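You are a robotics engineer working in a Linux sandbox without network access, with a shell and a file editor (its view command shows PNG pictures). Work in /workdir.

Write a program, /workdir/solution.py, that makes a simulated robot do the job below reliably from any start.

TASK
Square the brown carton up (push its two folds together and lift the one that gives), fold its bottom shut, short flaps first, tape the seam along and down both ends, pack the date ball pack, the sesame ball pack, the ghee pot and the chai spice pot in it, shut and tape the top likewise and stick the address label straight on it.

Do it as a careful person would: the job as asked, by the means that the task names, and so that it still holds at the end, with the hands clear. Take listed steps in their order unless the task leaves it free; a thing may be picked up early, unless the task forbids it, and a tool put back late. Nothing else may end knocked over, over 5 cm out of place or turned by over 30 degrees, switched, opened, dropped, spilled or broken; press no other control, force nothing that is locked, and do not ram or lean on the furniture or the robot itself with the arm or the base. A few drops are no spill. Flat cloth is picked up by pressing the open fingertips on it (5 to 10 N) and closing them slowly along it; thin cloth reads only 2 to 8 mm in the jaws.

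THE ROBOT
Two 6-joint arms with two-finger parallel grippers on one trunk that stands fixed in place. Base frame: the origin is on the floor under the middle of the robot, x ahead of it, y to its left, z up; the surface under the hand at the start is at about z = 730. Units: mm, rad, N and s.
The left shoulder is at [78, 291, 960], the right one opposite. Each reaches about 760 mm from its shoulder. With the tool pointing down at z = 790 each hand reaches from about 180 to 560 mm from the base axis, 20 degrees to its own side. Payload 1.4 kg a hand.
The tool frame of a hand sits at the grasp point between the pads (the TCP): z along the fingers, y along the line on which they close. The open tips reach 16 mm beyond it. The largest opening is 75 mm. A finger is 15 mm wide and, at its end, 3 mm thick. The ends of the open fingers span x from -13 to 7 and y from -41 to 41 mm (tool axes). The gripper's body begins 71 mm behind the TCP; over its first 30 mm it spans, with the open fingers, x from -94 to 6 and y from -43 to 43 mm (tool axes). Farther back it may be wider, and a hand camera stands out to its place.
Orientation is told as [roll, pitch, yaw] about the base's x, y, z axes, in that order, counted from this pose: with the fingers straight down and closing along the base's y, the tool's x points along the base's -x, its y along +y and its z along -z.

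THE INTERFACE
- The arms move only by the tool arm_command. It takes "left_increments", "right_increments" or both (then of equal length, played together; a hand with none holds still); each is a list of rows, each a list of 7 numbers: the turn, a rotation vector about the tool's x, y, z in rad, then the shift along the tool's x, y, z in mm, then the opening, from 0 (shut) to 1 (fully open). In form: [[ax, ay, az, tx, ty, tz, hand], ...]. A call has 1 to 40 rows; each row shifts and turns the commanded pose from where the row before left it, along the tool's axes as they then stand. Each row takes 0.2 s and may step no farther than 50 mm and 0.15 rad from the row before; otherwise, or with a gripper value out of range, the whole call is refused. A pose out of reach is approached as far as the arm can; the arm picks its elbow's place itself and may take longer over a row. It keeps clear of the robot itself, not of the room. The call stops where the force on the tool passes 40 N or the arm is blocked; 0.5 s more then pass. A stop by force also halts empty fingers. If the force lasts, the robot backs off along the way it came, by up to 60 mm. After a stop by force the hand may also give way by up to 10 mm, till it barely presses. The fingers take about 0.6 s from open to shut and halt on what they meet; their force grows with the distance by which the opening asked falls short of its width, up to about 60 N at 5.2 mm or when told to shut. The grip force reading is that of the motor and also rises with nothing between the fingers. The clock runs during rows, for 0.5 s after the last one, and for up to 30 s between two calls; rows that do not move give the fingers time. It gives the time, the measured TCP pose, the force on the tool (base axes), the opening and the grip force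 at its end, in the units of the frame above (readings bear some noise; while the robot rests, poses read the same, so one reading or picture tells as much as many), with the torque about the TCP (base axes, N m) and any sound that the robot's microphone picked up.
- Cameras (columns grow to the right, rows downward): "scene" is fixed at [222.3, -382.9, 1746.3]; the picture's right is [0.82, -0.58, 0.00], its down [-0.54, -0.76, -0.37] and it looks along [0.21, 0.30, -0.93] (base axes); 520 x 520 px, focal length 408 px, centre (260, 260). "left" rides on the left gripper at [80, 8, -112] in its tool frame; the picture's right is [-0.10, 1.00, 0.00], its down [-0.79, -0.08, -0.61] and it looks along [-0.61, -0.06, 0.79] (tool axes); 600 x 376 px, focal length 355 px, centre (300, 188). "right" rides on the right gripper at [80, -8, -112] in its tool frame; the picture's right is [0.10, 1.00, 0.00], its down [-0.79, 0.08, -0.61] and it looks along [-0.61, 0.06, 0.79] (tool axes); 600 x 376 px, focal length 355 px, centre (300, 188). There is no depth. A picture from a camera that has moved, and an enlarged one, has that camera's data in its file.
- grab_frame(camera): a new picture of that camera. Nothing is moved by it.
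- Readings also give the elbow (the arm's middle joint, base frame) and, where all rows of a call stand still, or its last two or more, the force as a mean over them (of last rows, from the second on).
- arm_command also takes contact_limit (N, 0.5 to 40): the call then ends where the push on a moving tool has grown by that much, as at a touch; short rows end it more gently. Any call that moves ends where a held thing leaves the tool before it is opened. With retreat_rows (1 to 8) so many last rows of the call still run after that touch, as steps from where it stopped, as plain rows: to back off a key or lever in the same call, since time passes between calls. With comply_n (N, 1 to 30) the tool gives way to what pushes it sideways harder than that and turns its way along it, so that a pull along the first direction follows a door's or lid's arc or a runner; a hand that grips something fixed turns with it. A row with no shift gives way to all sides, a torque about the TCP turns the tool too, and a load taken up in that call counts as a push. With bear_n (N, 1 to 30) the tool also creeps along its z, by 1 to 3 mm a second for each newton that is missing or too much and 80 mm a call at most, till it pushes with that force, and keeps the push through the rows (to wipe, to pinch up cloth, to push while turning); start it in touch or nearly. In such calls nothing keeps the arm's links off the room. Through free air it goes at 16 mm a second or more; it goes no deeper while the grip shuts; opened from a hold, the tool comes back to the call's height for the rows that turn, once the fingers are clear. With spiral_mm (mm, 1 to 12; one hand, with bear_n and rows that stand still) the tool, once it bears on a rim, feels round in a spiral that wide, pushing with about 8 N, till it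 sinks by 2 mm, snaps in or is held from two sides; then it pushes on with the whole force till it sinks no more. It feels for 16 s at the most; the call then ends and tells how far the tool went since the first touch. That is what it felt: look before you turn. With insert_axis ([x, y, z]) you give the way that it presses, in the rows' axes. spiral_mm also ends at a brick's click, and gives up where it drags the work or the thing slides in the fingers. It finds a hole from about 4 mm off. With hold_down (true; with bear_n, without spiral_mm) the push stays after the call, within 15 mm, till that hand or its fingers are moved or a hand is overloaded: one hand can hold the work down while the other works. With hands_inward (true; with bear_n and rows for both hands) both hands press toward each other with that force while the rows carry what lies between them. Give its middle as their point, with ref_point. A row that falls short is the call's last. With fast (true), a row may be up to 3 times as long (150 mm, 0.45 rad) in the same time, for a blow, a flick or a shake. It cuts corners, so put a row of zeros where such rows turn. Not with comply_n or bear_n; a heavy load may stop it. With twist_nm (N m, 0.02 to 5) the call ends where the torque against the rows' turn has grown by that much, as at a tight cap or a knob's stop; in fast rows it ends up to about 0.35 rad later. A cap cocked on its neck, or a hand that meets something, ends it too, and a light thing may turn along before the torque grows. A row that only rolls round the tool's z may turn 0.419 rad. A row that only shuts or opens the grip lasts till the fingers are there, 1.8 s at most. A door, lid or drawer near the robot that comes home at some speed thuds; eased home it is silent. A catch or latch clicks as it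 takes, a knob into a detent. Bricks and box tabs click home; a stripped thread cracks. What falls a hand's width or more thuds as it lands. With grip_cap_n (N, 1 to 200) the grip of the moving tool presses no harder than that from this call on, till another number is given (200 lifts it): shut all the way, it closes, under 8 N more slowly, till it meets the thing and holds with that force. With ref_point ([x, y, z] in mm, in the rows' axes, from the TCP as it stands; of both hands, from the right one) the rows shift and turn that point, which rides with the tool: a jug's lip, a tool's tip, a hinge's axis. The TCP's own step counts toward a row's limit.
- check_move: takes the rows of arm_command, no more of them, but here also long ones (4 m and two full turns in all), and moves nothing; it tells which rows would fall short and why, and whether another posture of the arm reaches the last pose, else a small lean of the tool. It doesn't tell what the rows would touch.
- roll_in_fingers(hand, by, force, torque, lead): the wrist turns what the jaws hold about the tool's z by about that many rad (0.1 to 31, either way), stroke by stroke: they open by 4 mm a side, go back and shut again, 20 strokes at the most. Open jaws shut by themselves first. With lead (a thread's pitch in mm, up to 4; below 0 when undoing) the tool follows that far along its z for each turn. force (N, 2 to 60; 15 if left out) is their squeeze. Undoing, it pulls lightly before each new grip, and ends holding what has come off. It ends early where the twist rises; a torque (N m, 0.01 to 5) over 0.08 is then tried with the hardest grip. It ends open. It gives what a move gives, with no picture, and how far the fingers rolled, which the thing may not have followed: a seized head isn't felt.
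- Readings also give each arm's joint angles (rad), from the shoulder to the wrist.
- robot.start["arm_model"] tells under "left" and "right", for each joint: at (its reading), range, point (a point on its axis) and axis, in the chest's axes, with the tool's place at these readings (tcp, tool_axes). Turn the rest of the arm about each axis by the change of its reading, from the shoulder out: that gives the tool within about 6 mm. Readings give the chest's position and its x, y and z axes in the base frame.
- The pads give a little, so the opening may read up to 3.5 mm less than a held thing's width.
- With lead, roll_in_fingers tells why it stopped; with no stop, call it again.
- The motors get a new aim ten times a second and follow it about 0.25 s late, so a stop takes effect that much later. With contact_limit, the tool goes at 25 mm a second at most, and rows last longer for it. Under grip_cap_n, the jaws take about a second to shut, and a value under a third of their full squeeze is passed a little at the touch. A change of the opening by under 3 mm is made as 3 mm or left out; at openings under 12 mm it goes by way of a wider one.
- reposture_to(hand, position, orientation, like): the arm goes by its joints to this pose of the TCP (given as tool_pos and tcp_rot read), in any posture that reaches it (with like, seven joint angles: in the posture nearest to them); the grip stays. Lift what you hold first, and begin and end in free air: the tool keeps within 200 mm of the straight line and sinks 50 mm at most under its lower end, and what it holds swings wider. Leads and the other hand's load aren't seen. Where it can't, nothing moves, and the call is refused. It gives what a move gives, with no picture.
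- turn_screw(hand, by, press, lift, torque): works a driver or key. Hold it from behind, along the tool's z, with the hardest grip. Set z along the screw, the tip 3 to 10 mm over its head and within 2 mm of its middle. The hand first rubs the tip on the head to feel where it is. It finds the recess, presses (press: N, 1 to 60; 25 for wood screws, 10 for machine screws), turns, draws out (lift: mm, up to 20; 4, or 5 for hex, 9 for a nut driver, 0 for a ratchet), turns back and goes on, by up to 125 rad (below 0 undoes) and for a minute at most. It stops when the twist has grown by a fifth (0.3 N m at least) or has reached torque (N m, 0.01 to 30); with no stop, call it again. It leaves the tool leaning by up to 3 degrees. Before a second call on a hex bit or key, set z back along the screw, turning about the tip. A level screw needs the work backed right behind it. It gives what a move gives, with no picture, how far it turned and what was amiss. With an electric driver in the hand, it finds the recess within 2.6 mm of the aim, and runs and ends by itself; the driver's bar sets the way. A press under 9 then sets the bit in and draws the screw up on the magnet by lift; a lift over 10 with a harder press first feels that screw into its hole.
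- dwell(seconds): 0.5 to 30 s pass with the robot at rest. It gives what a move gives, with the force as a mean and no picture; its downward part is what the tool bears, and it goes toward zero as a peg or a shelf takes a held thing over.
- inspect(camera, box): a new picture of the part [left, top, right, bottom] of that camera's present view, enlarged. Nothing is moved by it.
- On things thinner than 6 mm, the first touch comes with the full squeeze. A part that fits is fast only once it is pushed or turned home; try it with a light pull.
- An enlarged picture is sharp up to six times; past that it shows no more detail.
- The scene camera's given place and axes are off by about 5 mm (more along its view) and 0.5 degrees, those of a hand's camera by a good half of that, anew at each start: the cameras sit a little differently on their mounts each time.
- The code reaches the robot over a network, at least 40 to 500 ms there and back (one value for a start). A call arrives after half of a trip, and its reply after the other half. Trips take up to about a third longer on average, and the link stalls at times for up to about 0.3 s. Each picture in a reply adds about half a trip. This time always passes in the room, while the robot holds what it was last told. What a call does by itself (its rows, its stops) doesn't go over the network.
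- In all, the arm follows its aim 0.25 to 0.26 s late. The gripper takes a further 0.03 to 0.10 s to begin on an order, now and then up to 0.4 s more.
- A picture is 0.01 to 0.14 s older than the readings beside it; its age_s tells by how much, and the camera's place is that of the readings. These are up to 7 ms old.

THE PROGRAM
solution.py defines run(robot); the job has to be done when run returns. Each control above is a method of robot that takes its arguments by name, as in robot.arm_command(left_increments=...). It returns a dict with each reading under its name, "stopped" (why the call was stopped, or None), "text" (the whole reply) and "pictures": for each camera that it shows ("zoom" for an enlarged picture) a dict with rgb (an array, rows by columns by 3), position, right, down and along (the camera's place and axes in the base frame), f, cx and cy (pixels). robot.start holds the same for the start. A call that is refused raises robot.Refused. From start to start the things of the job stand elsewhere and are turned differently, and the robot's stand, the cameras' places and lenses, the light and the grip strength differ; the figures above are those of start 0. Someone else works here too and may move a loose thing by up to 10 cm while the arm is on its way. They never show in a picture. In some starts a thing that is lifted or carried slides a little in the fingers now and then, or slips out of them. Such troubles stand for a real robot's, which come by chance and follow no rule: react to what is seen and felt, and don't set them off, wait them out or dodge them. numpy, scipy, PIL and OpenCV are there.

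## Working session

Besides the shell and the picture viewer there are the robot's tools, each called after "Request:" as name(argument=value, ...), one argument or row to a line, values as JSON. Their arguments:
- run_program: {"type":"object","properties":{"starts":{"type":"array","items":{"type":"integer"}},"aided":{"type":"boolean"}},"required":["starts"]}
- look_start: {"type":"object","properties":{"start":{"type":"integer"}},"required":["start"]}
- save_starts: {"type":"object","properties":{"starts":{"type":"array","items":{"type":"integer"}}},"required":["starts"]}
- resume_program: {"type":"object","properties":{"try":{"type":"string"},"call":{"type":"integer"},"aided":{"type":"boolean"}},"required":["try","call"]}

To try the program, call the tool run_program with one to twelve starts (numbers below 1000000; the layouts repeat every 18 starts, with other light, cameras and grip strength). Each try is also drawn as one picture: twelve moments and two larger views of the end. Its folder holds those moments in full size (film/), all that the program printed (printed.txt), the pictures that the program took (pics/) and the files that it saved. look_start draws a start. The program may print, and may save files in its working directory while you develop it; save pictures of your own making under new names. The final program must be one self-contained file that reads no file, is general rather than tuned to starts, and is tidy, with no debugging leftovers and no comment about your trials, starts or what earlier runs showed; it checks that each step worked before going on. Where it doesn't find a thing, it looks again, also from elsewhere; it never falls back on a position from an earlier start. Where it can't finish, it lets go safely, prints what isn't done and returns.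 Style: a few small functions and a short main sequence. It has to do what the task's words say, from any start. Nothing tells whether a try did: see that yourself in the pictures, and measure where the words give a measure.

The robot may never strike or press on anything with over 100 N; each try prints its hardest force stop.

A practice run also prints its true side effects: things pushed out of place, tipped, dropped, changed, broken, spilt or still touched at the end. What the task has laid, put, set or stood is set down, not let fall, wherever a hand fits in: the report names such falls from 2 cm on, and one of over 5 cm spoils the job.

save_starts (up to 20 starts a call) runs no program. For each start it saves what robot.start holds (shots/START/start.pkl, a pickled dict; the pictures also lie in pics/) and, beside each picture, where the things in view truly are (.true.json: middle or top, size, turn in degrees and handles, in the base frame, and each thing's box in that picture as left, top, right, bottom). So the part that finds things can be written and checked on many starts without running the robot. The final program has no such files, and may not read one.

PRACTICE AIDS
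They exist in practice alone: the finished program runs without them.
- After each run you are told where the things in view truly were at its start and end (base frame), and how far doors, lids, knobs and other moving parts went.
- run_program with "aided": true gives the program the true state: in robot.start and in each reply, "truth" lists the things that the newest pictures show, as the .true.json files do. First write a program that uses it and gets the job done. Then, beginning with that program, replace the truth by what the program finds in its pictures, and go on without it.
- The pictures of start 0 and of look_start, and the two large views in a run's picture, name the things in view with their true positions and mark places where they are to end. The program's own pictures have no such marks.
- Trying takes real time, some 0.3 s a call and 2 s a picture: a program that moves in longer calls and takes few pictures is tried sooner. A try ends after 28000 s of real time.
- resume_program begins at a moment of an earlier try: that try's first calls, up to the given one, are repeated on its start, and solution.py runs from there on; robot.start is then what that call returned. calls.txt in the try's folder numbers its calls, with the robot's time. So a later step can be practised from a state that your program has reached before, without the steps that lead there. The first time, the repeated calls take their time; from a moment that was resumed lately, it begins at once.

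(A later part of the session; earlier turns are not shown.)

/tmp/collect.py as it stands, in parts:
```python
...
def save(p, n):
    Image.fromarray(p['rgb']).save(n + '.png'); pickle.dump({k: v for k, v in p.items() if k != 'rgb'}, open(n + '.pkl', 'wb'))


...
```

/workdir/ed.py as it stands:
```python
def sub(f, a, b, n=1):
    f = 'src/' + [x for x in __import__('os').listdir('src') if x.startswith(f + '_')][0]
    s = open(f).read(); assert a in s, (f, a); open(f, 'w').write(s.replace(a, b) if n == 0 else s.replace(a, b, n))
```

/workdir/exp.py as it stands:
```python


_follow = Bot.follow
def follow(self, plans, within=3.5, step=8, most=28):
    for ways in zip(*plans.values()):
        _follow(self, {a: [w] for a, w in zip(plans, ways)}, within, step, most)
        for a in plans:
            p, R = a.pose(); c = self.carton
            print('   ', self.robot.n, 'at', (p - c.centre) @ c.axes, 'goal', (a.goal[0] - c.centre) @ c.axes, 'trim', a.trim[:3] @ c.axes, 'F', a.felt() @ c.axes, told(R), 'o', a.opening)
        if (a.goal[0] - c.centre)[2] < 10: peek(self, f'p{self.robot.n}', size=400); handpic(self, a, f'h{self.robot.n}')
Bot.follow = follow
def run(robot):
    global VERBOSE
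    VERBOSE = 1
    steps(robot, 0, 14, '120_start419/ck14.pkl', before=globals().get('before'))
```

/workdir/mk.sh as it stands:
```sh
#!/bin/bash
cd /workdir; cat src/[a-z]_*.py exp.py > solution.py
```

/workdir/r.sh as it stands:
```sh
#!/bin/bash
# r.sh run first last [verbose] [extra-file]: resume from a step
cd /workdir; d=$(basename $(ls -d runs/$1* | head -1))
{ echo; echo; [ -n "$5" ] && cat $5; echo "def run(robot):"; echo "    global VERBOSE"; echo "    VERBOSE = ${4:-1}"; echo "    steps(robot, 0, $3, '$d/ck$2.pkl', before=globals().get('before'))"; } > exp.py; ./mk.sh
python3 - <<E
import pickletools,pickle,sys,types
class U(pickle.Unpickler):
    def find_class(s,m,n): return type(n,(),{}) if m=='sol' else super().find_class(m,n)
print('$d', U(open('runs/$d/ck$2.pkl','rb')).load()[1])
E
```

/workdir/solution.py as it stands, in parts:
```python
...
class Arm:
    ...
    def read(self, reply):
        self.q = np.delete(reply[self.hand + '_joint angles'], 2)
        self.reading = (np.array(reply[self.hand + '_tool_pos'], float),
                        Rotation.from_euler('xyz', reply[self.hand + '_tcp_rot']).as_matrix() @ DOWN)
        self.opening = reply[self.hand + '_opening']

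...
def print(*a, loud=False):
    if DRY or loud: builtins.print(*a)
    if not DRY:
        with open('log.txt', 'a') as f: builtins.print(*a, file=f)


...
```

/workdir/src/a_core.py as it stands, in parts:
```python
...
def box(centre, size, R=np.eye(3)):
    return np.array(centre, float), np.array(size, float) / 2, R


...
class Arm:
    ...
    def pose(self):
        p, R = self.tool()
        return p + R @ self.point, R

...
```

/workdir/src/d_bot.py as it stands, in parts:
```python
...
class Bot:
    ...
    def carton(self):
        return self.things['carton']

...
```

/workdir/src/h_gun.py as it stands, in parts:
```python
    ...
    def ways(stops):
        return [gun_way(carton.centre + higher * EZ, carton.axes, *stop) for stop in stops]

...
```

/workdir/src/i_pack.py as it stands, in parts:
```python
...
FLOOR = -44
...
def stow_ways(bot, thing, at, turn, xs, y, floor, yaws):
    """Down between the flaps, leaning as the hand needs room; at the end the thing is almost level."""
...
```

```bash
cd /workdir; cut -c1-230 runs/121_start419/log.txt | head -90; ls runs/121_start419
```

```text
  see 692 carton sure 2.5 [ 454 -100  782  134] moved [-3  0  0  0]
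  T 692  c[ 448 -102  782] d[3 5 0] r[0 0 2] w87.4 up[0 ? ? 1] dn[? ? ? ?]
       date  [-19  34 -26] y-7 t0
       sesam [-34 -31 -26] y-5 t3
    697 at [-93.6  -1.1 100.4] goal [-95.  -0. 100.] trim [ 0. -0.  0.] F [-1.1 -0.3 -0.9] tilt 54 az -42 yaw -42 o 54.2
    698 at [-97.9  -0.8  48.7] goal [-99.   0.  50.] trim [-0. -0.  0.] F [-1.4 -0.3 -0.9] tilt 54 az -42 yaw -42 o 54.2
    699 at [-100.4   -0.2    3.5] goal [-101.    0.    5.] trim [-0. -0.  0.] F [-1.8 -0.4 -0.9] tilt 54 az -42 yaw -42 o 54.2
  T 700 p699 c[ 448 -104  783] d[2 6 1] r[0 0 3] w87.4 up[? -1 0 1] dn[90 90 90 90]
       date  [-18  33 -26] y-7 t0
       sesam [-34 -31 -27] y-5 t2
    705 at [-115.1    0.2   -2.7] goal [-101.    0.  -24.] trim [ 0. -0.  0.] F [-1.5  0.5 -7.6] tilt 54 az -42 yaw -43 o 57.2
  T 706 p705 c[ 456 -111  783] d[-9  6  1] r[0 0 3] w87.4 up[? -1 0 1] dn[90 90 90 90]
       date  [-18  34 -26] y-7 t0
       sesam [-32 -32 -27] y-5 t0
  !! 708 stopped in row 3 (left hand): the arm was blocked (hand on something outside); the commanded pose is now the measured one
    714 at [-96.4   1.6  -1.1] goal [-84.   0. -24.] trim [ 0. -0.  0.] F [-0.3  0.1 -6.2] tilt 49 az -46 yaw -47 o 57.2
  T 715 p714 c[ 457 -110  783] d[-9  5  1] r[0 0 2] w87.4 up[? -1 0 1] dn[90 90 90 90]
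       date  [-18  34 -26] y-7 t0
       sesam [-33 -32 -27] y-5 t0
  !! 720 stopped in row 1 (left hand): the arm was blocked (hand on something outside); the commanded pose is now the measured one
  FAILED #14 @723 a hand is held up ['pull_packs:1864', 'follow:2313', 'follow:818']
    723  l [ 518.  -170.6  784. ] e [-0.2  0.2 -2.1] [0.  0.1 0. ] F [-0.4  0.4  0.6] o 57.2
    723  r [ -30.6 -527.4  968.4] e [ 1.2 -0.2 -1.6] [ 0.5 -0.1  0.2] F [-0.1 -0.1  1.2] o 0.0
  T 724 f723 c[ 457 -110  783] d[-9  5  1] r[0 0 2] w87.4 up[? -1 0 1] dn[90 90 90 90]
       date  [-17  33 -26] y-7 t0
       sesam [-33 -32 -27] y-5 t3
Trouble while trying to draw the packs clear of the flaps: a hand is held up
  see 729 carton sure 2.5 [ 460 -106  782  134] moved [ 6 -6  0  0]
  T 729  c[ 455 -107  782] d[3 5 0] r[0 0 2] w87.4 up[-0 ? ? 1] dn[? ? ? ?]
       date  [-18  35 -26] y-7 t0
       sesam [-33 -30 -26] y-5 t3
    734 at [-99.7   1.3 100.8] goal [-99.  -0. 100.] trim [ 0. -0. -0.] F [-1.  -0.1 -0.8] tilt 58 az -46 yaw -46 o 57.2
    735 at [-103.     0.    48.2] goal [-103.   -0.   50.] trim [ 0. -0.  0.] F [-1.3  0.1 -0.7] tilt 58 az -46 yaw -46 o 57.2
    739 at [-103.6   -0.1    1. ] goal [-105.   -0.    5.] trim [-0.  0.  0.] F [-0.8 -0.   0.4] tilt 57 az -50 yaw -50 o 57.2
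  T 740 p739 c[ 456 -109  783] d[1 5 1] r[0 0 2] w87.4 up[? -1 0 1] dn[90 90 90 90]
       date  [-17  34 -26] y-7 t0
       sesam [-32 -32 -27] y-5 t2
    745 at [-116.2   -2.3   -3.1] goal [-105.   -0.  -24.] trim [ 0. -0.  0.] F [-3.9  0.4 -7.9] tilt 57 az -49 yaw -51 o 57.1
  T 746 p745 c[ 467 -117  783] d[-12   3   1] r[0 0 1] w87.4 up[? -1 0 1] dn[90 90 90 90]
       date  [-17  33 -26] y-7 t0
       sesam [-33 -32 -27] y-5 t0
  !! 748 stopped in row 3 (left hand): the arm was blocked (hand on something outside); the commanded pose is now the measured one
    754 at [-99.6  -3.2  -1.9] goal [-84.  -0. -24.] trim [ 0. -0.  0.] F [ 3.3  0.5 -3.3] tilt 50 az -45 yaw -46 o 57.2
  T 755 p754 c[ 453 -106  783] d[5 5 1] r[0 0 4] w87.4 up[? -2 0 1] dn[90 90 90 90]
       date  [-18  33 -26] y-7 t0
       sesam [-32 -32 -27] y-5 t1
  !! 758 stopped in row 1 (left hand): the arm was blocked (hand on something outside); the commanded pose is now the measured one
  FAILED #14 @763 a hand is held up ['pull_packs:1864', 'follow:2313', 'follow:818']
    763  l [ 519.7 -167.6  781.9] e [ 11.8 -12.8  23.9] [-3.7 -3.4 -0.1] F [-1.5  1.9 -3.4] o 57.2
    763  r [ -31.4 -527.3  969.3] e [ 0.3 -0.1 -0.7] [ 0.4 -0.1  0.1] F [-0.  -0.1  0.4] o 0.0
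  T 764 f763 c[ 464 -100  783] d[ 2 -7  1] r[ 0  0 -5] w87.4 up[? -1 0 1] dn[90 90 90 90]
       date  [-17  34 -26] y-7 t0
       sesam [-33 -33 -27] y-5 t0
Trouble while trying to draw the packs clear of the flaps: a hand is held up
  see 769 carton sure 2.5 [467 -94 782 128] moved [ 6 12  0 -7]
  T 769  c[462 -96 782] d[1 5 0] r[0 0 2] w87.4 up[-1 ? ? 1] dn[90 ? ? ?]
       date  [-18  34 -26] y-7 t0
       sesam [-33 -32 -26] y-4 t3
  see 776 carton sure 1.8 [467 -92 782 127] moved [0 2 0 0]
  T 776  c[462 -97 782] d[-1  7  0] r[0 0 2] w87.4 up[-1 -1 0 1] dn[90 ? 90 90]
       date  [-17  33 -26] y-7 t0
       sesam [-32 -32 -26] y-4 t3
    781 at [123.6  -6.9  -3.7] goal [123.6  -5.   -2.6] trim [-0. -0.  0.] F [0.1 0.1 0.1] tilt 35 az -52 yaw 50 o 0.0
    781 at [-125.5    1.5   -2.8] goal [-125.3    1.    -4. ] trim [-0.  0.  0.] F [ 0.  -1.2 -0.7] tilt 42 az 82 yaw -98 o 0.0
  T 782 p781 c[462 -97 782] d[-1  7  0] r[0 0 2] w87.4 up[-1 -1 0 1] dn[90 ? 90 90]
       date  [-17  33 -26] y-7 t0
       sesam [-32 -32 -26] y-4 t3
  see 791 carton sure 2.4 [ 448 -105  782  139] moved [ 1 -2  0  0]
  T 791  c[ 442 -106  782] d[4 5 0] r[0 0 2] w87.4 up[-1 ? ? 1] dn[? ? ? ?]
       date  [-19  34 -26] y-6 t0
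       sesam [-33 -31 -26] y-4 t3
    796 at [-93.1   0.8 100.5] goal [-92.  -0. 100.] trim [ 0. -0.  0.] F [-1.4  0.  -1.2] tilt 54 az -37 yaw -37 o 55.6
    797 at [-95.4   1.3  49. ] goal [-96.  -0.  50.] trim [ 0. -0.  0.] F [-2.   0.1 -1.5] tilt 54 az -37 yaw -37 o 55.6
    799 at [-98.4   0.5   4.4] goal [-98.  -0.   5.] trim [0. 0. 0.] F [-1.4  0.  -1. ] tilt 54 az -37 yaw -37 o 55.6
  T 800 p799 c[ 443 -108  782] d[2 6 0] r[0 0 2] w87.4 up[-1 -1 0 1] dn[90 ? 90 90]
       date  [-18  34 -26] y-6 t0
       sesam [-33 -32 -26] y-4 t2
    805 at [-111.4    1.5   -1.8] goal [-98.  -0. -24.] trim [ 0. -0.  0.] F [-4.3  0.1 -9.7] tilt 54 az -37 yaw -36 o 55.4
  T 806 p805 c[ 446 -113  783] d[-3  7  1] r[0 0 3] w87.4 up[? -1 0 1] dn[90 90 90 90]
       date  [-17  33 -26] y-7 t0
       sesam [-32 -32 -26] y-4 t0
  !! 809 stopped in row 1 (left hand): the arm was blocked (hand on something outside); the commanded pose is now the measured one
    814 at [-99.1   3.1  -1. ] goal [-84.  -0. -24.] trim [ 0. -0.  0.] F [ 3.9 -0.  -2. ] tilt 51 az -41 yaw -41 o 55.4
  T 815 p814 c[ 440 -107  783] d[5 7 1] r[0 0 4] w87.4 up[? -1 0 1] dn[90 90 90 90]
       date  [-17  33 -26] y-7 t0
       sesam [-33 -32 -27] y-5 t0
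    820 at [-80.7   0.7  -2.5] goal [-68.   0. -24.] trim [ 0. -0.  0.] F [-0.1  0.6 -8.8] tilt 41 az -45 yaw -45 o 55.4
  T 821 p820 c[437 -88 784] d[20 -6  2] r[ 1  1 -4] w87.4 up[? -11 0 1] dn[90 90 90 90]
       date  [-17  33 -26] y-7 t1
       sesam [-33 -33 -27] y-4 t1
blk.txt
calls.txt
ck14.pkl
ck14_1.pkl
ck14_2.pkl
ck15.pkl
f723.png
f763.png
film
film.png
fit692.jpg
fit729.jpg
fit769.jpg
fit776.jpg
fit791.jpg
h700.png
h706.png
h715.png
h740.png
h746.png
h755.png
h782.png
h800.png
h806.png
h815.png
h821.png
h827.png
log.txt
p699.png
p705.png
p714.png
p739.png
p745.png
p754.png
p781.png
p799.png
p805.png
p814.png
p820.png
p826.png
pics
printed.txt
s14.png
see692.pkl
see729.pkl
see769.pkl
see776.pkl
see791.pkl
solution.py
```

```bash
cd /workdir; grep -n -A6 "^def ball_pack" src/*.py; grep -n "^TIP\|^HINGES\|^FLAP" src/*.py; sed -n 90,125p runs/121_start419/log.txt | cut -c1-200; cd runs/121_start419; python3 - <<'E'
from PIL import Image
fs=['p699','p705','p714','h700','h706','h715']
W=Image.new('RGB',(1800,900))
for i,f in enumerate(fs):
    im=Image.open(f+'.png').convert('RGB'); im.thumbnail((600,520)); W.paste(im,(600*(i%3),520*(i//3)))
W.save('/workdir/v/a.png')
E
cd /workdir; grep -h -A8 "^#14" runs/120_*/log.txt | grep "date  \[\|sesam \[" | awk '{printf "%s%s", $0, (NR%4?"":"\n")}' | tr -s ' '; echo; grep -h -A4 "^#13" runs/120_*/log.txt runs/117_*/log.txt | grep "date  \[\|sesam \[" | awk '{printf "%s%s", $0, (NR%2?"":"\n")}' | tr -s ' '
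```

```text
src/c_things.py:122:def ball_pack(name, tint):
src/c_things.py-123-    solids = [box((0, 0, 0), (135, 42, 38))]
src/c_things.py-124-    return Thing(name, TABLE + 31, solids, solid_faces(solids, tint) + [(rectangle(19 * EZ, 64.5 * EX, 18.5 * EY), None)], 90, .09)
src/c_things.py-125-
src/c_things.py-126-
src/c_things.py-127-def pot(name, tint, height, mass):
src/c_things.py-128-    return Thing(name, TABLE + 12 + height / 2, [box((0, 0, 0), (50, 50, height))], [(disc(height / 2 * EZ, 24), tint)], 0, mass)
src/a_core.py:108:TIP, KNUCKLE, CAMERA = np.array([[-3, 0, 16], [-44, 0, -166.3], [88, 0, -120]])      # in the tool frame
src/c_things.py:7:HINGES = (48, 52)            # and to the creases of its short and its long flaps
src/c_things.py:8:FLAP = 74
src/c_things.py:10:FLAPS = list(itertools.product((1, -1), (SHORT, LONG), (1, -1)))             # end, kind, side
       sesam [-33 -33 -27] y-4 t1
    826 at [-86.9   0.9  -2.6] goal [-76.  -0. -20.] trim [ 0. -0.  0.] F [-1.3  0.7 -8.7] tilt 45 az -45 yaw -45 o 55.4
  T 827 p826 c[438 -88 786] d[19 -6  4] r[ 1  2 -4] w87.4 up[? -7 0 1] dn[90 90 90 90]
       date  [-17  33 -26] y-7 t2
       sesam [-32 -33 -27] y-4 t2
    832 at [-65.2  -0.9   0.8] goal [-80.   0.  20.] trim [-0.  0. -0.] F [ 0.1 -0.   1.5] tilt 38 az -41 yaw -41 o 55.6
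    833 at [-86.3   0.6  79.5] goal [-85.  -0.  80.] trim [-0.  0. -0.] F [0.9 0.  1.3] tilt 46 az -41 yaw -41 o 55.6
    834 at [-84.5   0.4 148.2] goal [-85.  -0. 150.] trim [-0.  0. -0.] F [ 1.9 -0.2  1.5] tilt 50 az -41 yaw -41 o 55.6
#14 draw the packs clear of the flaps @690 t1600 cpu 26 m 0.09 s -9l[ 534 -181  758] g -12l[ 502 -147  851] <<<
  T 835 s14 c[435 -89 782] d[20 -4  0] r[0 0 0] w87.4 up[-1 -1 0 1] dn[? 90 90 90]
       date  [-17  33 -26] y-7 t0
       sesam [-32 -33 -26] y-4 t3
END 15 @ 835
 date [ 25 29 -26] y0 t0 sesam [ 23 -39 -26] y4 t0 date [ 24 29 -27] y0 t0 sesam [ 23 -39 -27] y4 t0
 date [ 34 25 -26] y-3 t3 sesam [ 32 -42 -26] y2 t0 date [ -6 32 -26] y-6 t0 sesam [-32 -32 -26] y-4 t0
 date [ -7 33 -26] y-6 t0 sesam [-33 -31 -26] y-4 t0 date [ 28 24 -26] y3 t0 sesam [ 23 -43 -26] y3 t0
 date [ 28 25 -26] y2 t0 sesam [ 23 -42 -25] y2 t0 date [ 39 27 -26] y0 t0 sesam [ 33 -40 -26] y3 t3
 date [ 38 29 -26] y0 t0 sesam [ 33 -38 -26] y3 t3 date [ 23 29 -26] y0 t0 sesam [ 22 -37 -26] y5 t0
 date [ 22 30 -25] y0 t0 sesam [ 21 -36 -26] y5 t0 date [ 21 28 -26] y-2 t0 sesam [ 17 -40 -26] y-5 t0
 date [ 19 29 -25] y-2 t0 sesam [ 16 -39 -26] y-5 t0 date [ 31 32 -26] y-1 t0 sesam [ 27 -36 -26] y2 t0
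 date [ 30 34 -25] y-1 t0 sesam [ 27 -34 -26] y2 t0 date [ 25 27 -26] y-4 t0 sesam [ 22 -38 -26] y3 t0
 date [ 24 28 -25] y-4 t0 sesam [ 21 -37 -26] y3 t0 date [ 31 25 -26] y-3 t0 sesam [ 29 -41 -26] y1 t0
 date [ 30 27 -25] y-2 t0 sesam [ 28 -40 -26] y2 t0 date [ 31 26 -26] y-5 t0 sesam [ 29 -38 -26] y3 t0
 date [ 31 28 -26] y-5 t0 sesam [ 28 -36 -26] y3 t0 date [ 25 21 -26] y2 t0 sesam [ 21 -42 -26] y6 t0
 date [ 25 22 -25] y2 t0 sesam [ 22 -42 -26] y6 t0
 date [-21 34 -26] y-3 t0 sesam [-23 -32 -26] y4 t0
 date [-17 30 -26] y-3 t0 sesam [-23 -36 -26] y2 t0
 date [-18 33 -26] y-7 t0 sesam [-33 -31 -26] y-5 t3
 date [-25 31 -26] y-1 t0 sesam [-24 -34 -26] y5 t0
 date [-22 37 -26] y-1 t0 sesam [-23 -31 -26] y4 t0
 date [-25 35 -26] y1 t0 sesam [-25 -32 -26] y5 t0
 date [-21 36 -26] y-1 t0 sesam [-26 -32 -26] y-4 t0
 date [-23 40 -26] y0 t0 sesam [-20 -29 -26] y5 t0
 date [-16 34 -26] y0 t0 sesam [-17 -32 -26] y5 t0
 date [-25 33 -26] y-1 t0 sesam [-20 -35 -26] y3 t0
 date [-21 33 -26] y-3 t0 sesam [-20 -33 -26] y4 t0
 date [-24 31 -26] y-1 t0 sesam [-25 -33 -26] y5 t0
 date [-19 36 -26] y-1 t0 sesam [-20 -31 -26] y2 t0
 sesam [-21 -33 -26] y2 t0 date [-19 34 -26] y-5 t0
 sesam [-22 -32 -26] y-4 t0 date [-22 32 -26] y1 t0
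 sesam [-17 -29 -26] y-3 t0 date [-24 35 -26] y1 t0
 sesam [-24 -32 -26] y5 t0 date [-20 32 -26] y-1 t0
 sesam [-23 -31 -26] y4 t0 date [-21 31 -26] y-6 t0
 sesam [-23 -30 -26] y-2 t0 date [-21 33 -26] y-1 t0
 sesam [-20 -33 -26] y3 t0 date [-19 33 -26] y0 t0
 sesam [-21 -32 -26] y4 t0 date [-21 32 -26] y-1 t0
 sesam [-13 -30 -26] y-3 t0
```

View /workdir/v/a.png

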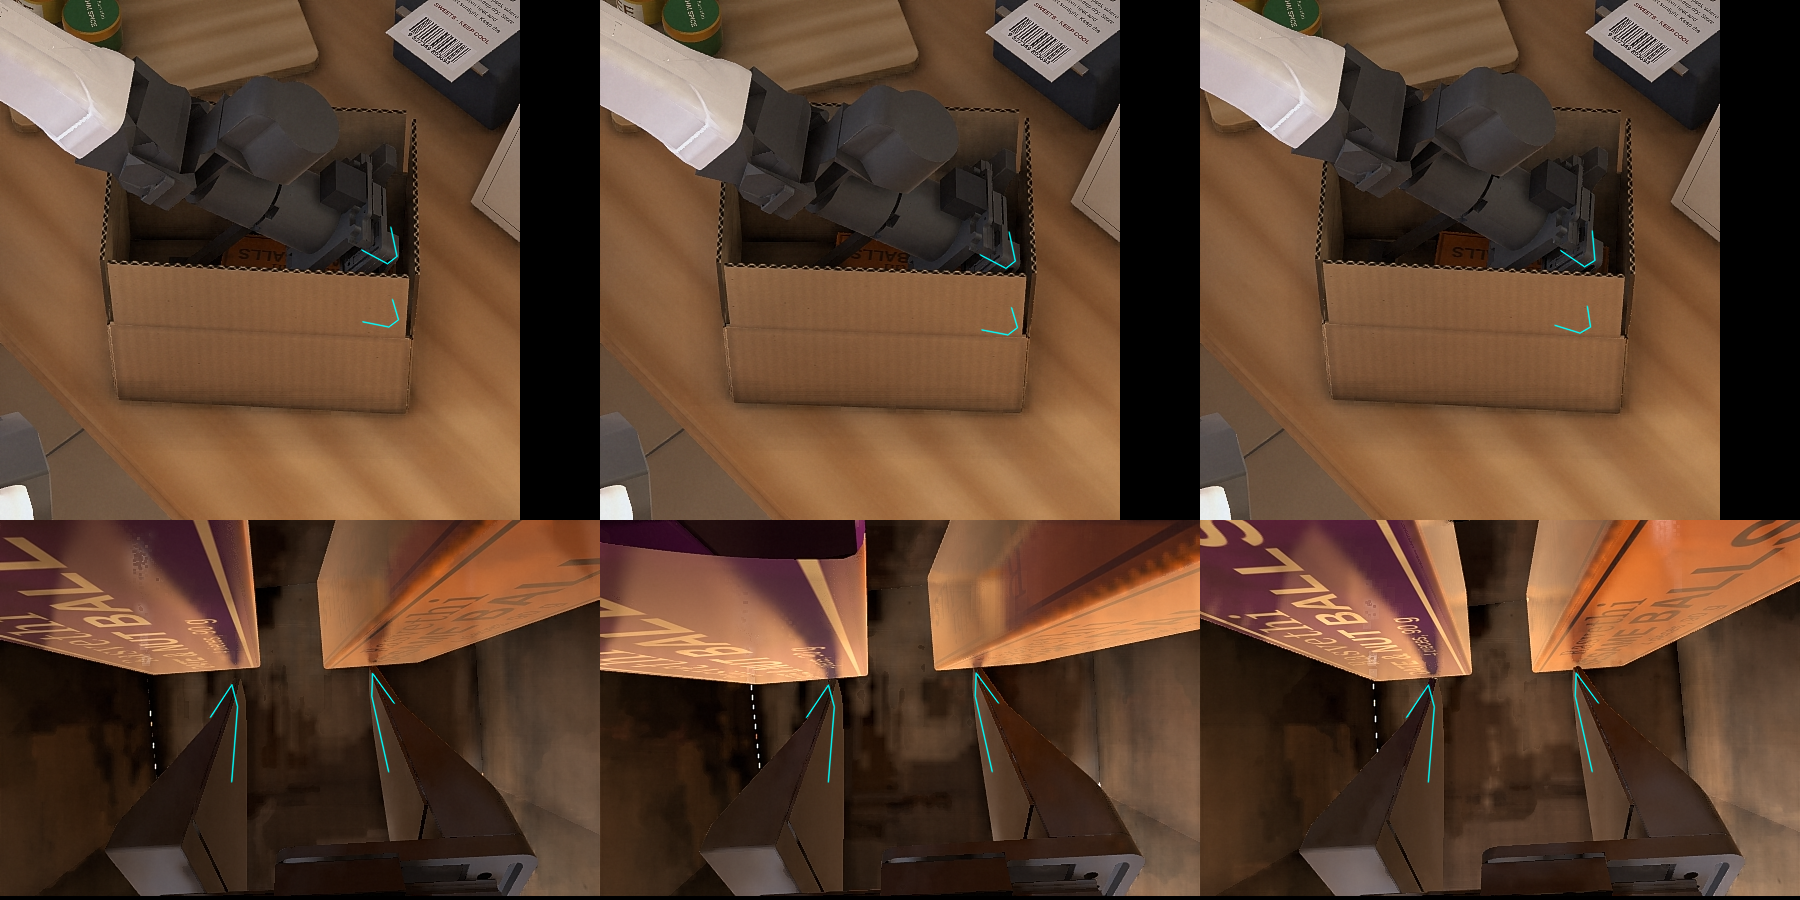

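```bash
cd /workdir; cat src/g_fold.py; grep -n "contents" src/[a-k]_*.py
```

```text
# ---------------------------------------------------------------- folding

def flap_way(bot, kind, side, angle, radius, force=0, shift=0, off=5, grip=0, both=False):
    """A fingertip on a flap's outer face."""
    carton = bot.carton
    crease, along, normal = carton.flap(kind, side, angle)
    folded = {(1, kind, s): angle for s in ((1, -1) if both else (side,))}
    return dict(p=carton.centre + crease + radius * along + shift * carton.axes[:, 1 - kind] + off * normal,
                force=-force * normal, grip=grip, boxes=bot.boxes('carton') + carton.boxes(folded))


def straddle(carton, side, tilts, lean=0):
    """Tool axes whose fingers close across the carton, the +y finger toward one long wall."""
    return carton.axes @ Rz(90 - 90 * side) @ Rx(-lean) @ Ry(-np.array(tilts)) @ DOWN


def bearable(arm, way):
    """Less force where the joints would give so far that the robot takes the arm for blocked."""
    give = norm(np.subtract(*arm.motors(way['p'], way['R'], way['force'])))
    return dict(way, force=way['force'] * .2 / max(give, .2))


def back_off(bot, *arms, by=50):
    """Back along the fingers, or upward where that is out of reach."""
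    def away(arm, p, R):
        return next((to for to in (p - by * R[:, 2], p + by * EZ, p + by / 2 * EZ) if arm.margin(to, R) > 0), p)
    bot.relax(*arms)
    bot.move({arm: [dict(p=away(arm, *arm.goal))] for arm in arms}, 15)


def withdraw(bot):
    """Take the hands off whatever they touch, put back what they hold, and park."""
    for arm in bot.arms:
        arm.goal = arm.pose()
    back_off(bot, *bot.arms, by=40)
    for arm in sorted(bot.arms, key=lambda arm: arm.mass):
        if arm.load:
            set_down(bot, arm, *arm.taken)
        bot.park(arm)


def crease_ways(bot, pusher, holder):
    for arm in bot.arms:
        arm.use(TIP)
    tilt, yaw = grid(range(0, 43, 3), range(-180, 180, 15))
    pin = [dict(p=bot.carton.at(50 * holder.side, -79, 0) + h * EZ, force=-f * EZ, bear=EZ * (f > 0), grip=.7, boxes=bot.boxes(),
                turns=Rz(yaw) @ Ry(-tilt) @ DOWN, cost=tilt / 12) for h, f in ((45, 0), (5, 0), (0, 8), (0, 18))]
    orient(holder, pin, steady=50)
    pin[-1] = bearable(holder, pin[-1])
    others = holder.room(pin[-1]['p'], pin[-1]['R'], pin[-1]['force'], .7)
    push = [dict(flap_way(bot, SHORT, pusher.side, a, 55, min(2.3 * i, 4.5), 20, 4 if i else 25), others=others)
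            for i, a in enumerate((0, 0, 12, 24, 36, 48, 60, 72))]
    orient(pusher, push)
    return {holder: pin, pusher: push}


def crease_short_flap(bot, side):
    """Bend a short flap in while the other hand pins the lying carton square. Between the long flaps it then keeps it so."""
    if bot.tries:
        lay_ready(bot)
    carton, (pusher, holder) = bot.carton, bot.arms[::side]
    pin, push = approach(bot, carton, lambda: crease_ways(bot, pusher, holder)).values()
    angle = max(range(84, 95, 2), key=lambda angle: fit(bot.views, carton.like(angle=angle), 8, 2)[1])
    along, middle = carton.axes[:, 0], carton.centre
    top = pin[-1]['p'] + 2 * WALLS[1] * np.cos(np.radians(angle + side)) * along
    bot.follow({holder: pin[1:2]})
    bot.move({holder: [*pin[2:], dict(p=top)]}, 8)
    for way in push[1:]:
        bot.follow({pusher: [way], holder: [dict(p=top, force=pin[-1]['force'] - .4 * (way['force'] @ along) * along, bear=EZ)]})
    sunk = holder.pose()[0][2] < top[2] - 15
    bot.relax(pusher)
    bot.move({pusher: [dict(way, force=0) for way in push[-2::-1]]}, 15)
    back_off(bot, holder)
    if sunk:
        raise Failed('the carton has sunk under the hand')
    carton.angle, carton.angles[1, SHORT, side] = 87, 36
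    bot.park()
    if norm(locate(bot, carton, reach=50, turn=15).centre - middle) > 35:
        raise Failed('the carton has given way instead of the flap')


def fold_short_flaps(bot):
    """Fold both at once; a crease springs back, so they go far beyond level."""
    carton = bot.carton

    def plan():
        plans, start = {}, max(min(carton.angles[1, SHORT, side] for side in (1, -1)) - 8, 0)
        for arm, end in ((bot.left, 100), (bot.right, 160)):
            arm.use(TIP)
            angles = [start, start, *np.linspace(start + 6, 98, 8), *np.linspace(98, end, 5)[1:]]
            plans[arm] = [flap_way(bot, SHORT, arm.side, a, 55, min(2 * i, 4.5), off=5 if i else 24, both=True)
                          for i, a in enumerate(angles)]
        return orient_pair(plans)
    plans = approach(bot, carton, plan)
    bot.follow({arm: ways[1:] for arm, ways in plans.items()})
    bot.relax(*plans)
    bot.move({arm: [dict(way, force=0) for way in ways[:4:-1]] for arm, ways in plans.items()}, 12)
    back_off(bot, *plans)
    carton.angle = np.clip(carton.angle, 87.5, 92.5)
    carton.angles.update({(1, SHORT, 1): 58, (1, SHORT, -1): 94})
    seen = read_flaps(bot, SHORT, 0, 36, 58, 94)
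    if seen[1] < 30 or seen[-1] < 90:
        raise Failed('a short flap does not stay down')


LONG_ANGLES = 0, 0, 8, 18, 30, 42, 54, 65, 76, 88


def fold_near_flap(bot):
    """The left hand holds its short flap down and backs the far wall, while the right one folds the near long flap."""
    carton, (left, right) = bot.carton, bot.arms

    def plan():
        left.use(finger(-1, 62))
        brace = [dict(flap_way(bot, SHORT, 1, a, 35, f, -15, off, 62 / 75), boxes=bot.boxes('carton'))
                 for a, f, off in ((60, 0, 30), (60, 0, 30), (65, 1, 4), (85, 3, 3), (102, 5, 3))]
        orient(left, brace, straddle(carton, -1, range(30, 65, 5)))
        for way, back in zip(brace, (75, 0)):
            way['p'] = way['p'] - back * way['R'][:, 2] - 8 * carton.axes[:, 1]
        return {left: brace}
    bot.park(right)
    brace, across = approach(bot, carton, plan)[left], carton.axes[:, 1]
    bot.follow({left: brace[1:]})
    carton.angles[1, SHORT, 1] = 100
    right.use(finger(-1, 66))
    near = [dict(flap_way(bot, LONG, 1, a, 57, min(3 * i, 7), 62, 4 if i else 22, 66 / 75), others=bot.other(right))
            for i, a in enumerate(LONG_ANGLES)]
    orient(right, near, straddle(carton, 1, range(-30, 45, 5), 20))
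    bot.start({right: near})
    bot.follow({right: near[1:],
                left: [dict(force=brace[-1]['force'] - (way['force'] @ across) * across, bear=EZ) for way in near[1:]]})
    carton.angles[1, LONG, 1] = 88


def fold_far_flap(bot):
    """The right hand holds the near flap down and backs the near wall, while the left one folds the far long flap."""
    carton, (left, right) = bot.carton, bot.arms
    across = carton.axes[:, 1]
    right.trim = np.zeros(6)
    for radius in (50, 43, 36):
        right.use(finger(-1, radius + 8))
        bot.go(right, 4, **flap_way(bot, LONG, 1, 90, radius, 11, 62, 2, (radius + 8) / 75))
    bot.relax(left)
    bot.go(left, p=left.goal[0] - 95 * left.goal[1][:, 2] - 6 * across)
    carton.angles[1, SHORT, 1] = 88
    left.use(TIP)
    far = [flap_way(bot, LONG, -1, a, np.interp(a, (18, 60), (60, 49)), min(2.6 * i, 7.5), 62, 5 if i else 24)
           for i, a in enumerate(LONG_ANGLES)]
    brace = [dict(force=-11 * EZ - (way['force'] @ across) * across, bear=EZ) for way in far]
    for way, mate in zip(far, brace):
        way['others'] = right.room(*right.goal, mate['force'])
    orient(left, far)
    bot.start({left: far})
    bot.follow({left: far[1:], right: brace[1:]})
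    bot.relax(left, right)
    bot.move({arm: [dict(p=arm.goal[0] + 65 * EZ - 30 * arm.side * across)] for arm in bot.arms}, 10)
    carton.angles.update({(1, LONG, side): 48 for side in (1, -1)})


def fold_shut(bot):
    if bot.carton.angles[1, LONG, 1]:
        bot.carton.angles[1, LONG, 1] = 48
        if all(read_flaps(bot, LONG, 0, 48).values()):
            return
    bring(bot, bot.station, loose=2)
    if not bot.carton.angles[1, LONG, 1]:
        fold_short_flaps(bot)
    fold_near_flap(bot)
    fold_far_flap(bot)
    if not all(read_flaps(bot, LONG, 0, 48).values()):
        raise Failed('a long flap has not folded')
src/c_things.py:54:    def __init__(self, spot, stance, angle, angles, contents=()):
src/c_things.py:55:        self.stance, self.angle, self.angles, self.contents = stance, angle, dict(angles), list(contents)
src/c_things.py:60:        return Carton(**dict(spot=self.pose, stance=self.stance, angle=self.angle, angles=self.angles, contents=self.contents) | changes)
src/c_things.py:95:        return placed(self.contents + self.plates(angles), self.pose)
src/f_square.py:255:        drag(bot, spot + np.clip(miss, -3, 3), force=PINCH + len(bot.carton.contents))
src/i_pack.py:9:    """Count a thing among the carton's contents if it was let go between its walls."""
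src/i_pack.py:13:        carton.contents.append(box((x, y, floor + thing.size[2] / 2), thing.size, carton.axes.T @ thing.axes))
src/i_pack.py:105:    carton.contents = [box((8, 32 * side, FLOOR + 19), 2 * half) for side, (_, half, _) in zip((1, -1), carton.contents)]
```

```bash
cd /workdir; python3 - <<'E'
from ed import sub
sub('i', '''    bot.follow({left: ways[1:]}, 2.5, 12)
    carton.contents = [box((8, 32 * side, FLOOR + 19), 2 * half) for side, (_, half, _) in zip((1, -1), carton.contents)]''',
'''    bot.follow({left: ways[1:5]}, 2.5, 12, np.inf)
    hooked = left.pose()[0][2] < ways[4]['p'][2] + 14
    bot.follow({left: ways[5:] if hooked else ways[3::-1]}, 2.5, 12)
    carton.contents = [box((8 if hooked else -30, 32 * side, FLOOR + 19), 2 * half)
                       for side, (_, half, _) in zip((1, -1), carton.contents)]''')
sub('i', '''    """Draw both packs toward the left end, where the hand had no room for them, so that the right flap can fold in."""''',
'''    """Draw both packs toward the left end, where the hand had no room for them, so that the right flap can fold far in.
    If the fingertips do not get in behind them, they stay where they are."""''')
sub('i', '''        stow = stow_ways(bot, thing, at, turn, (0, 20, 40) if round_ else (-22, -12, 0), 32 * side, floor,
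                         range(0, 360, 20) if round_ else (176, 180, 184))''',
'''        stow = stow_ways(bot, thing, at, turn, xs, 32 * side, floor, range(0, 360, 20) if round_ else (176, 180, 184))''')
sub('i', '''    round_ = length == width
''', '''    round_ = length == width
    xs = [x for x in (0, 20, 40) if x < bot.carton.contents[0][0][0] + 35] if round_ else (-22, -12, 0)
''')
E
grep -n -A4 "^def box" src/*.py; ./r.sh 120_start419 14 18 1
```

```text
src/a_core.py:77:def box(centre, size, R=np.eye(3)):
src/a_core.py-78-    return np.array(centre, float), np.array(size, float) / 2, R
src/a_core.py-79-
src/a_core.py-80-
src/a_core.py-81-def camera_axes(picture):
120_start419 690
```

Request:
resume_program(
  try="120_start419",
  call=690,
  aided=true,
)

```text
start 419: the program ran to its end; ended at 2147 s after 423 calls; force stops 0; side effects: none; picture: runs/122_start419/film.png
truly, at the start (base frame, mm): brown carton middle [472.0, -167.0, 732.0], turned -95.0 degrees; date ball pack middle [667.0, 157.0, 761.0], turned -115.0 degrees; brown carton inside top [427.0, -162.0, 808.0], turned -95.0 degrees; sesame ball pack middle [590.0, 194.0, 761.0], turned -115.0 degrees; ghee pot middle [523.0, 275.0, 763.0], turned -115.0 degrees; chai spice pot middle [485.0, 193.0, 761.0], turned -115.0 degrees; address label middle [744.0, -23.0, 805.0], turned -88.0 degrees; brown carton left bottom flap middle [390.0, -124.0, 738.0], turned to 0.0 degrees (shut 90.0, open 0.0); brown carton front bottom flap middle [383.0, -158.0, 732.0], turned to 0.0 degrees (shut 90.0, open 0.0); brown carton left wall middle [475.0, -132.0, 738.0], turned to 2.0 degrees (shut 90.0, open 0.0); brown carton back bottom flap middle [369.0, -307.0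, 741.0], turned to 0.0 degrees (shut 90.0, open 0.0); brown carton back wall middle [458.0, -316.0, 741.0], turned to 178.0 degrees (shut 90.0, open 0.0); brown carton left top flap middle [559.0, -140.0, 738.0], turned to 0.0 degrees (shut 90.0, open 0.0); brown carton front top flap middle [560.0, -175.0, 732.0], turned to 0.0 degrees (shut 90.0, open 0.0); brown carton back top flap middle [546.0, -324.0, 741.0], turned to 0.0 degrees (shut 90.0, open 0.0); order board middle [576.0, 200.0, 736.0], turned -115.0 degrees
truly, at the end (base frame, mm): brown carton middle [493.0, -49.0, 782.0], turned -45.0 degrees; sesame ball pack middle [486.0, -100.0, 756.0], turned 132.0 degrees; ghee pot middle [411.0, -126.0, 796.0], turned -152.0 degrees; chai spice pot middle [461.0, -79.0, 792.0], turned 8.0 degrees; address label middle [744.0, -23.0, 805.0], turned -88.0 degrees; order board middle [576.0, 200.0, 736.0], turned -115.0 degrees; brown carton left wall middle [359.0, -23.0, 782.0], turned to 90.1 degrees (shut 90.0, open 0.0); brown carton left top flap middle [386.0, -50.0, 829.0], turned to 90.0 degrees (shut 90.0, open 0.0)
truly, parts that move: brown carton left bottom flap turns from 90 (shut) to 0 (open) degrees: 0 at the start, 0 to 89.8 on the way, 89.7 at the end; brown carton front bottom flap turns from 90 (shut) to 0 (open) degrees: 0 at the start, 0 to 0 on the way, 0 at the end; brown carton left wall turns from 90 (shut) to 0 (open) degrees: 2 at the start, 2 to 90.2 on the way, 90.1 at the end; brown carton back bottom flap turns from 90 (shut) to 0 (open) degrees: 0 at the start, 0 to 90.1 on the way, 90 at the end; brown carton back wall turns from 90 (shut) to 0 (open) degrees: 178 at the start, 89.8 to 178 on the way, 89.9 at the end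; brown carton left top flap turns from 90 (shut) to 0 (open) degrees: 0 at the start, 0 to 102.9 on the way, 90 at the end; brown carton front top flap turns from 90 (shut) to 0 (open) degrees: 0 at the start, 0 to 90.3 on the way, 90.3 at the end; brown carton back top flap turns from 90 (shut) to 0 (open) degrees: 0 at the start, 0 to 90.3 on the way, 90.1 at the end
  FAILED #18 @1001 the tape gun has slipped from the fingers ['tape_seam:1737', 'start:837', 'travel:830', 'move:747', 'heed:766']
END 19 @ 1113
```

```bash
cd /workdir; grep -v "^  see\|  tape " runs/122_start419/log.txt | cut -c1-200 | head -70
```

```text
  T 692  c[ 448 -102  782] d[3 5 0] r[0 0 2] w87.4 up[0 ? ? 1] dn[? ? ? ?]
       sesam [-34 -31 -26] y-5 t3
#14 draw the packs clear of the flaps @690 t1435 cpu 2 m 0.14 s -6l[ 524 -174  758] g 21 <<<
  T 718 s14 c[ 454 -111  782] d[-7  7  0] r[0 0 3] w87.4 up[0 -1 0 1] dn[90 90 90 ?]
       sesam [-32 -31 -26] y-5 t3
  T 720  c[ 454 -109  782] d[2 5 0] r[0 0 2] w87.4 up[0 ? ? 1] dn[? ? ? ?]
       sesam [-33 -30 -26] y-5 t3
  grip 729 49.1 tilt 0 az 0 yaw 90 e [ 0.5  0.1 -1.6]
#15 pack the ghee pot @718 t1488 cpu 4 m 0.14 s 7 g 22 
  T 754 s15 c[ 454 -111  782] d[1 6 0] r[0 0 2] w87.4 up[0 -1 0 1] dn[90 90 90 ?]
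       sesam [-32 -31 -26] y-5 t3
       ghee  [ 2 34 14] y-19 t0
  T 756  c[ 454 -109  782] d[2 5 0] r[0 0 2] w87.4 up[0 ? ? 1] dn[? ? ? ?]
       sesam [-33 -30 -26] y-5 t3
       ghee  [ 1 35 14] y-19 t0
  grip 774 49.0 tilt 0 az 0 yaw 90 e [ 2.1 -1.2 -1.5]
#16 pack the chai spice pot @754 t1550 cpu 5 m 0.14 s 4 g 23 
  T 797 s16 c[ 454 -111  782] d[1 6 0] r[0 0 2] w87.4 up[0 -1 0 1] dn[90 90 90 ?]
       sesam [-32 -33 -26] y-5 t3
       chai  [ -2 -30  10] y-39 t3
  T 799  c[ 454 -109  782] d[2 5 0] r[0 0 2] w87.4 up[0 ? ? 1] dn[? ? ? ?]
       sesam [-33 -31 -26] y-5 t3
       chai  [ -3 -29  10] y-39 t3
  T 807  c[ 454 -111  782] d[1 5 0] r[0 0 1] w87.4 up[0 -1 0 1] dn[90 90 90 ?]
       sesam [-32 -33 -26] y-5 t3
       chai  [ -2 -30  10] y-39 t3
  flaps 0 {1: 58, -1: 94}
  T 863  c[ 481 -134  782] d[3 5 0] r[0 0 1] w87.4 up[60 81 0 0] dn[90 ? 90 ?]
       sesam [-32 -32 -26] y-5 t3
       chai  [  0 -29  10] y-39 t3
  flaps 1 {1: 48, -1: 48}
#17 fold the top shut @797 t1795 cpu 34 m 0.13 s -2r[ 431 -106  840] g 21 
  T 944  c[ 481 -138  782] d[ 2 99  0] r[0 0 0] w90.1 up[87 87 52 51] dn[90 ? 90 ?]
       sesam [-33 -36 -26] y-3 t3
       chai  [ -1 -33  10] y-37 t3
  T 951  c[ 489 -118  782] d[3 6 0] r[0 0 1] w90.1 up[87 87 52 51] dn[90 ? ? ?]
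       sesam [-33 -36 -26] y-4 t3
       chai  [ -2 -33  10] y-38 t3
  T 958  c[ 489 -118  782] d[-2  8  0] r[0 0 1] w90.1 up[87 87 52 51] dn[90 ? 90 ?]
       sesam [-33 -36 -26] y-3 t3
       chai  [ -2 -33  10] y-37 t3
  T 971  c[ 436 -101  781] d[ 1  4 -1] r[0 0 1] w90.1 up[87 ? ? 51] dn[? ? ? ?]
       sesam [-33 -36 -25] y-4 t3
       chai  [ -1 -32  11] y-38 t3
  grip 986 21.8 tilt 14 az 26 yaw -154 e [ 0.7  1.  -0.5]
  T 993  c[ 436 -101  782] d[1 4 0] r[0 0 1] w90.1 up[87 87 52 51] dn[90 ? ? ?]
       sesam [-33 -36 -26] y-4 t3
       ghee  [ 2 36 14] y-17 t0
       chai  [ -1 -32  10] y-38 t3
  !! 999 stopped in row 5 (right hand): the held thing left the tool; the commanded pose is now the measured one
  FAILED #18 @1001 the tape gun has slipped from the fingers ['tape_seam:1737', 'start:837', 'travel:830', 'move:747', 'heed:766']
    1001  l [416.3 -80.  877.6] e [ 18.5 -25.1  36.6] [-6.6 -6.2  0.6] F [ 0.2 -0.7 -1.8] o 35.6
    1001  r [ 571.9 -374.6  932.7] e [0. 0. 0.] [0. 0. 0.] F [-0. -0. -0.] o 0.0
  T 1002 f1001 c[ 437 -102  782] d[-2  4  0] r[0 0 1] w90.1 up[88 88 62 67] dn[90 ? ? ?]
       sesam [-33 -35 -26] y-4 t3
       ghee  [ 2 35 14] y-17 t0
       chai  [ -1 -32  10] y-37 t3
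Trouble while trying to tape the top: the tape gun has slipped from the fingers
  T 1007  c[ 438 -102  782] d[-1  8  0] r[0 0 1] w90.1 up[87 ? ? 52] dn[? ? ? ?]
       sesam [-32 -35 -26] y-4 t3
       ghee  [ 3 35 14] y-17 t0
       chai  [ -1 -32  10] y-37 t3
  grip 1025 21.8 tilt 14 az 37 yaw -143 e [-0.2  0.3 -0.9]
  T 1032  c[ 437 -102  782] d[0 9 0] r[0 0 1] w90.1 up[87 87 52 52] dn[90 ? ? ?]
       sesam [-33 -36 -26] y-4 t3
       ghee  [ 2 35 14] y-17 t0
       chai  [ -1 -32  10] y-37 t3
#18 tape the top @936 t2146 cpu 56 m 0.03r[ 621 -184  781] s 0 g 4r[ 655 -171  790] 
END 19 @ 1113
```

```bash
cd /workdir; mkdir -p old/src8; cp src/* old/src8/ 2>/dev/null; cat src/[a-k]_*.py > solution.py; cp solution.py final_v2.py; python3 - <<'E'
import ast,re,builtins,collections
s=open('solution.py').read(); t=ast.parse(s)
words=collections.Counter(re.findall(r'[A-Za-z_]\w*',s))
for n in ast.walk(t):
    if isinstance(n,(ast.FunctionDef,ast.ClassDef)) and words[n.name]<2: print('unused',n.name)
for n in t.body:
    if isinstance(n,ast.Assign):
        for x in ast.walk(n.targets[0]):
            if isinstance(x,ast.Name) and words[x.id]<2: print('unused',x.id)
stored={n.id for n in ast.walk(t) if isinstance(n,ast.Name) and not isinstance(n.ctx,ast.Load)}|{n.name for n in ast.walk(t) if isinstance(n,(ast.FunctionDef,ast.ClassDef,ast.ExceptHandler))}|{n.arg for n in ast.walk(t) if isinstance(n,ast.arg)}|{(a.asname or a.name).split('.')[0] for n in ast.walk(t) if isinstance(n,(ast.Import,ast.ImportFrom)) for a in n.names}|set(dir(builtins))
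print('undefined',{n.id for n in ast.walk(t) if isinstance(n,ast.Name)}-stored)
E
head -30 solution.py; grep -n "print(" solution.py
```

```text
undefined set()
"""Square up, tape, pack, seal and label a carton with two arms. Units: mm, N, degrees unless noted."""
import contextlib
import functools
import itertools
import re

import cv2
import numpy as np
from scipy.optimize import least_squares
from scipy.sparse.csgraph import dijkstra
from scipy.spatial import KDTree
from scipy.spatial.distance import cdist
from scipy.spatial.transform import Rotation


class Failed(Exception):
    """A step did not work out."""


class HeldUp(Failed):
    """A hand did not get where it was to go."""


# ---------------------------------------------------------------- geometry

EX, EY, EZ = np.eye(3)
DOWN = np.diag([-1., 1., -1.])
norm = np.linalg.norm


1979:            print(f'Trouble while trying to {what}: {trouble}')
2015:            print('Not done:', '; '.join(what for what, _ in STEPS[done:]))
2017:    print('The carton is packed, taped and labelled.')
```

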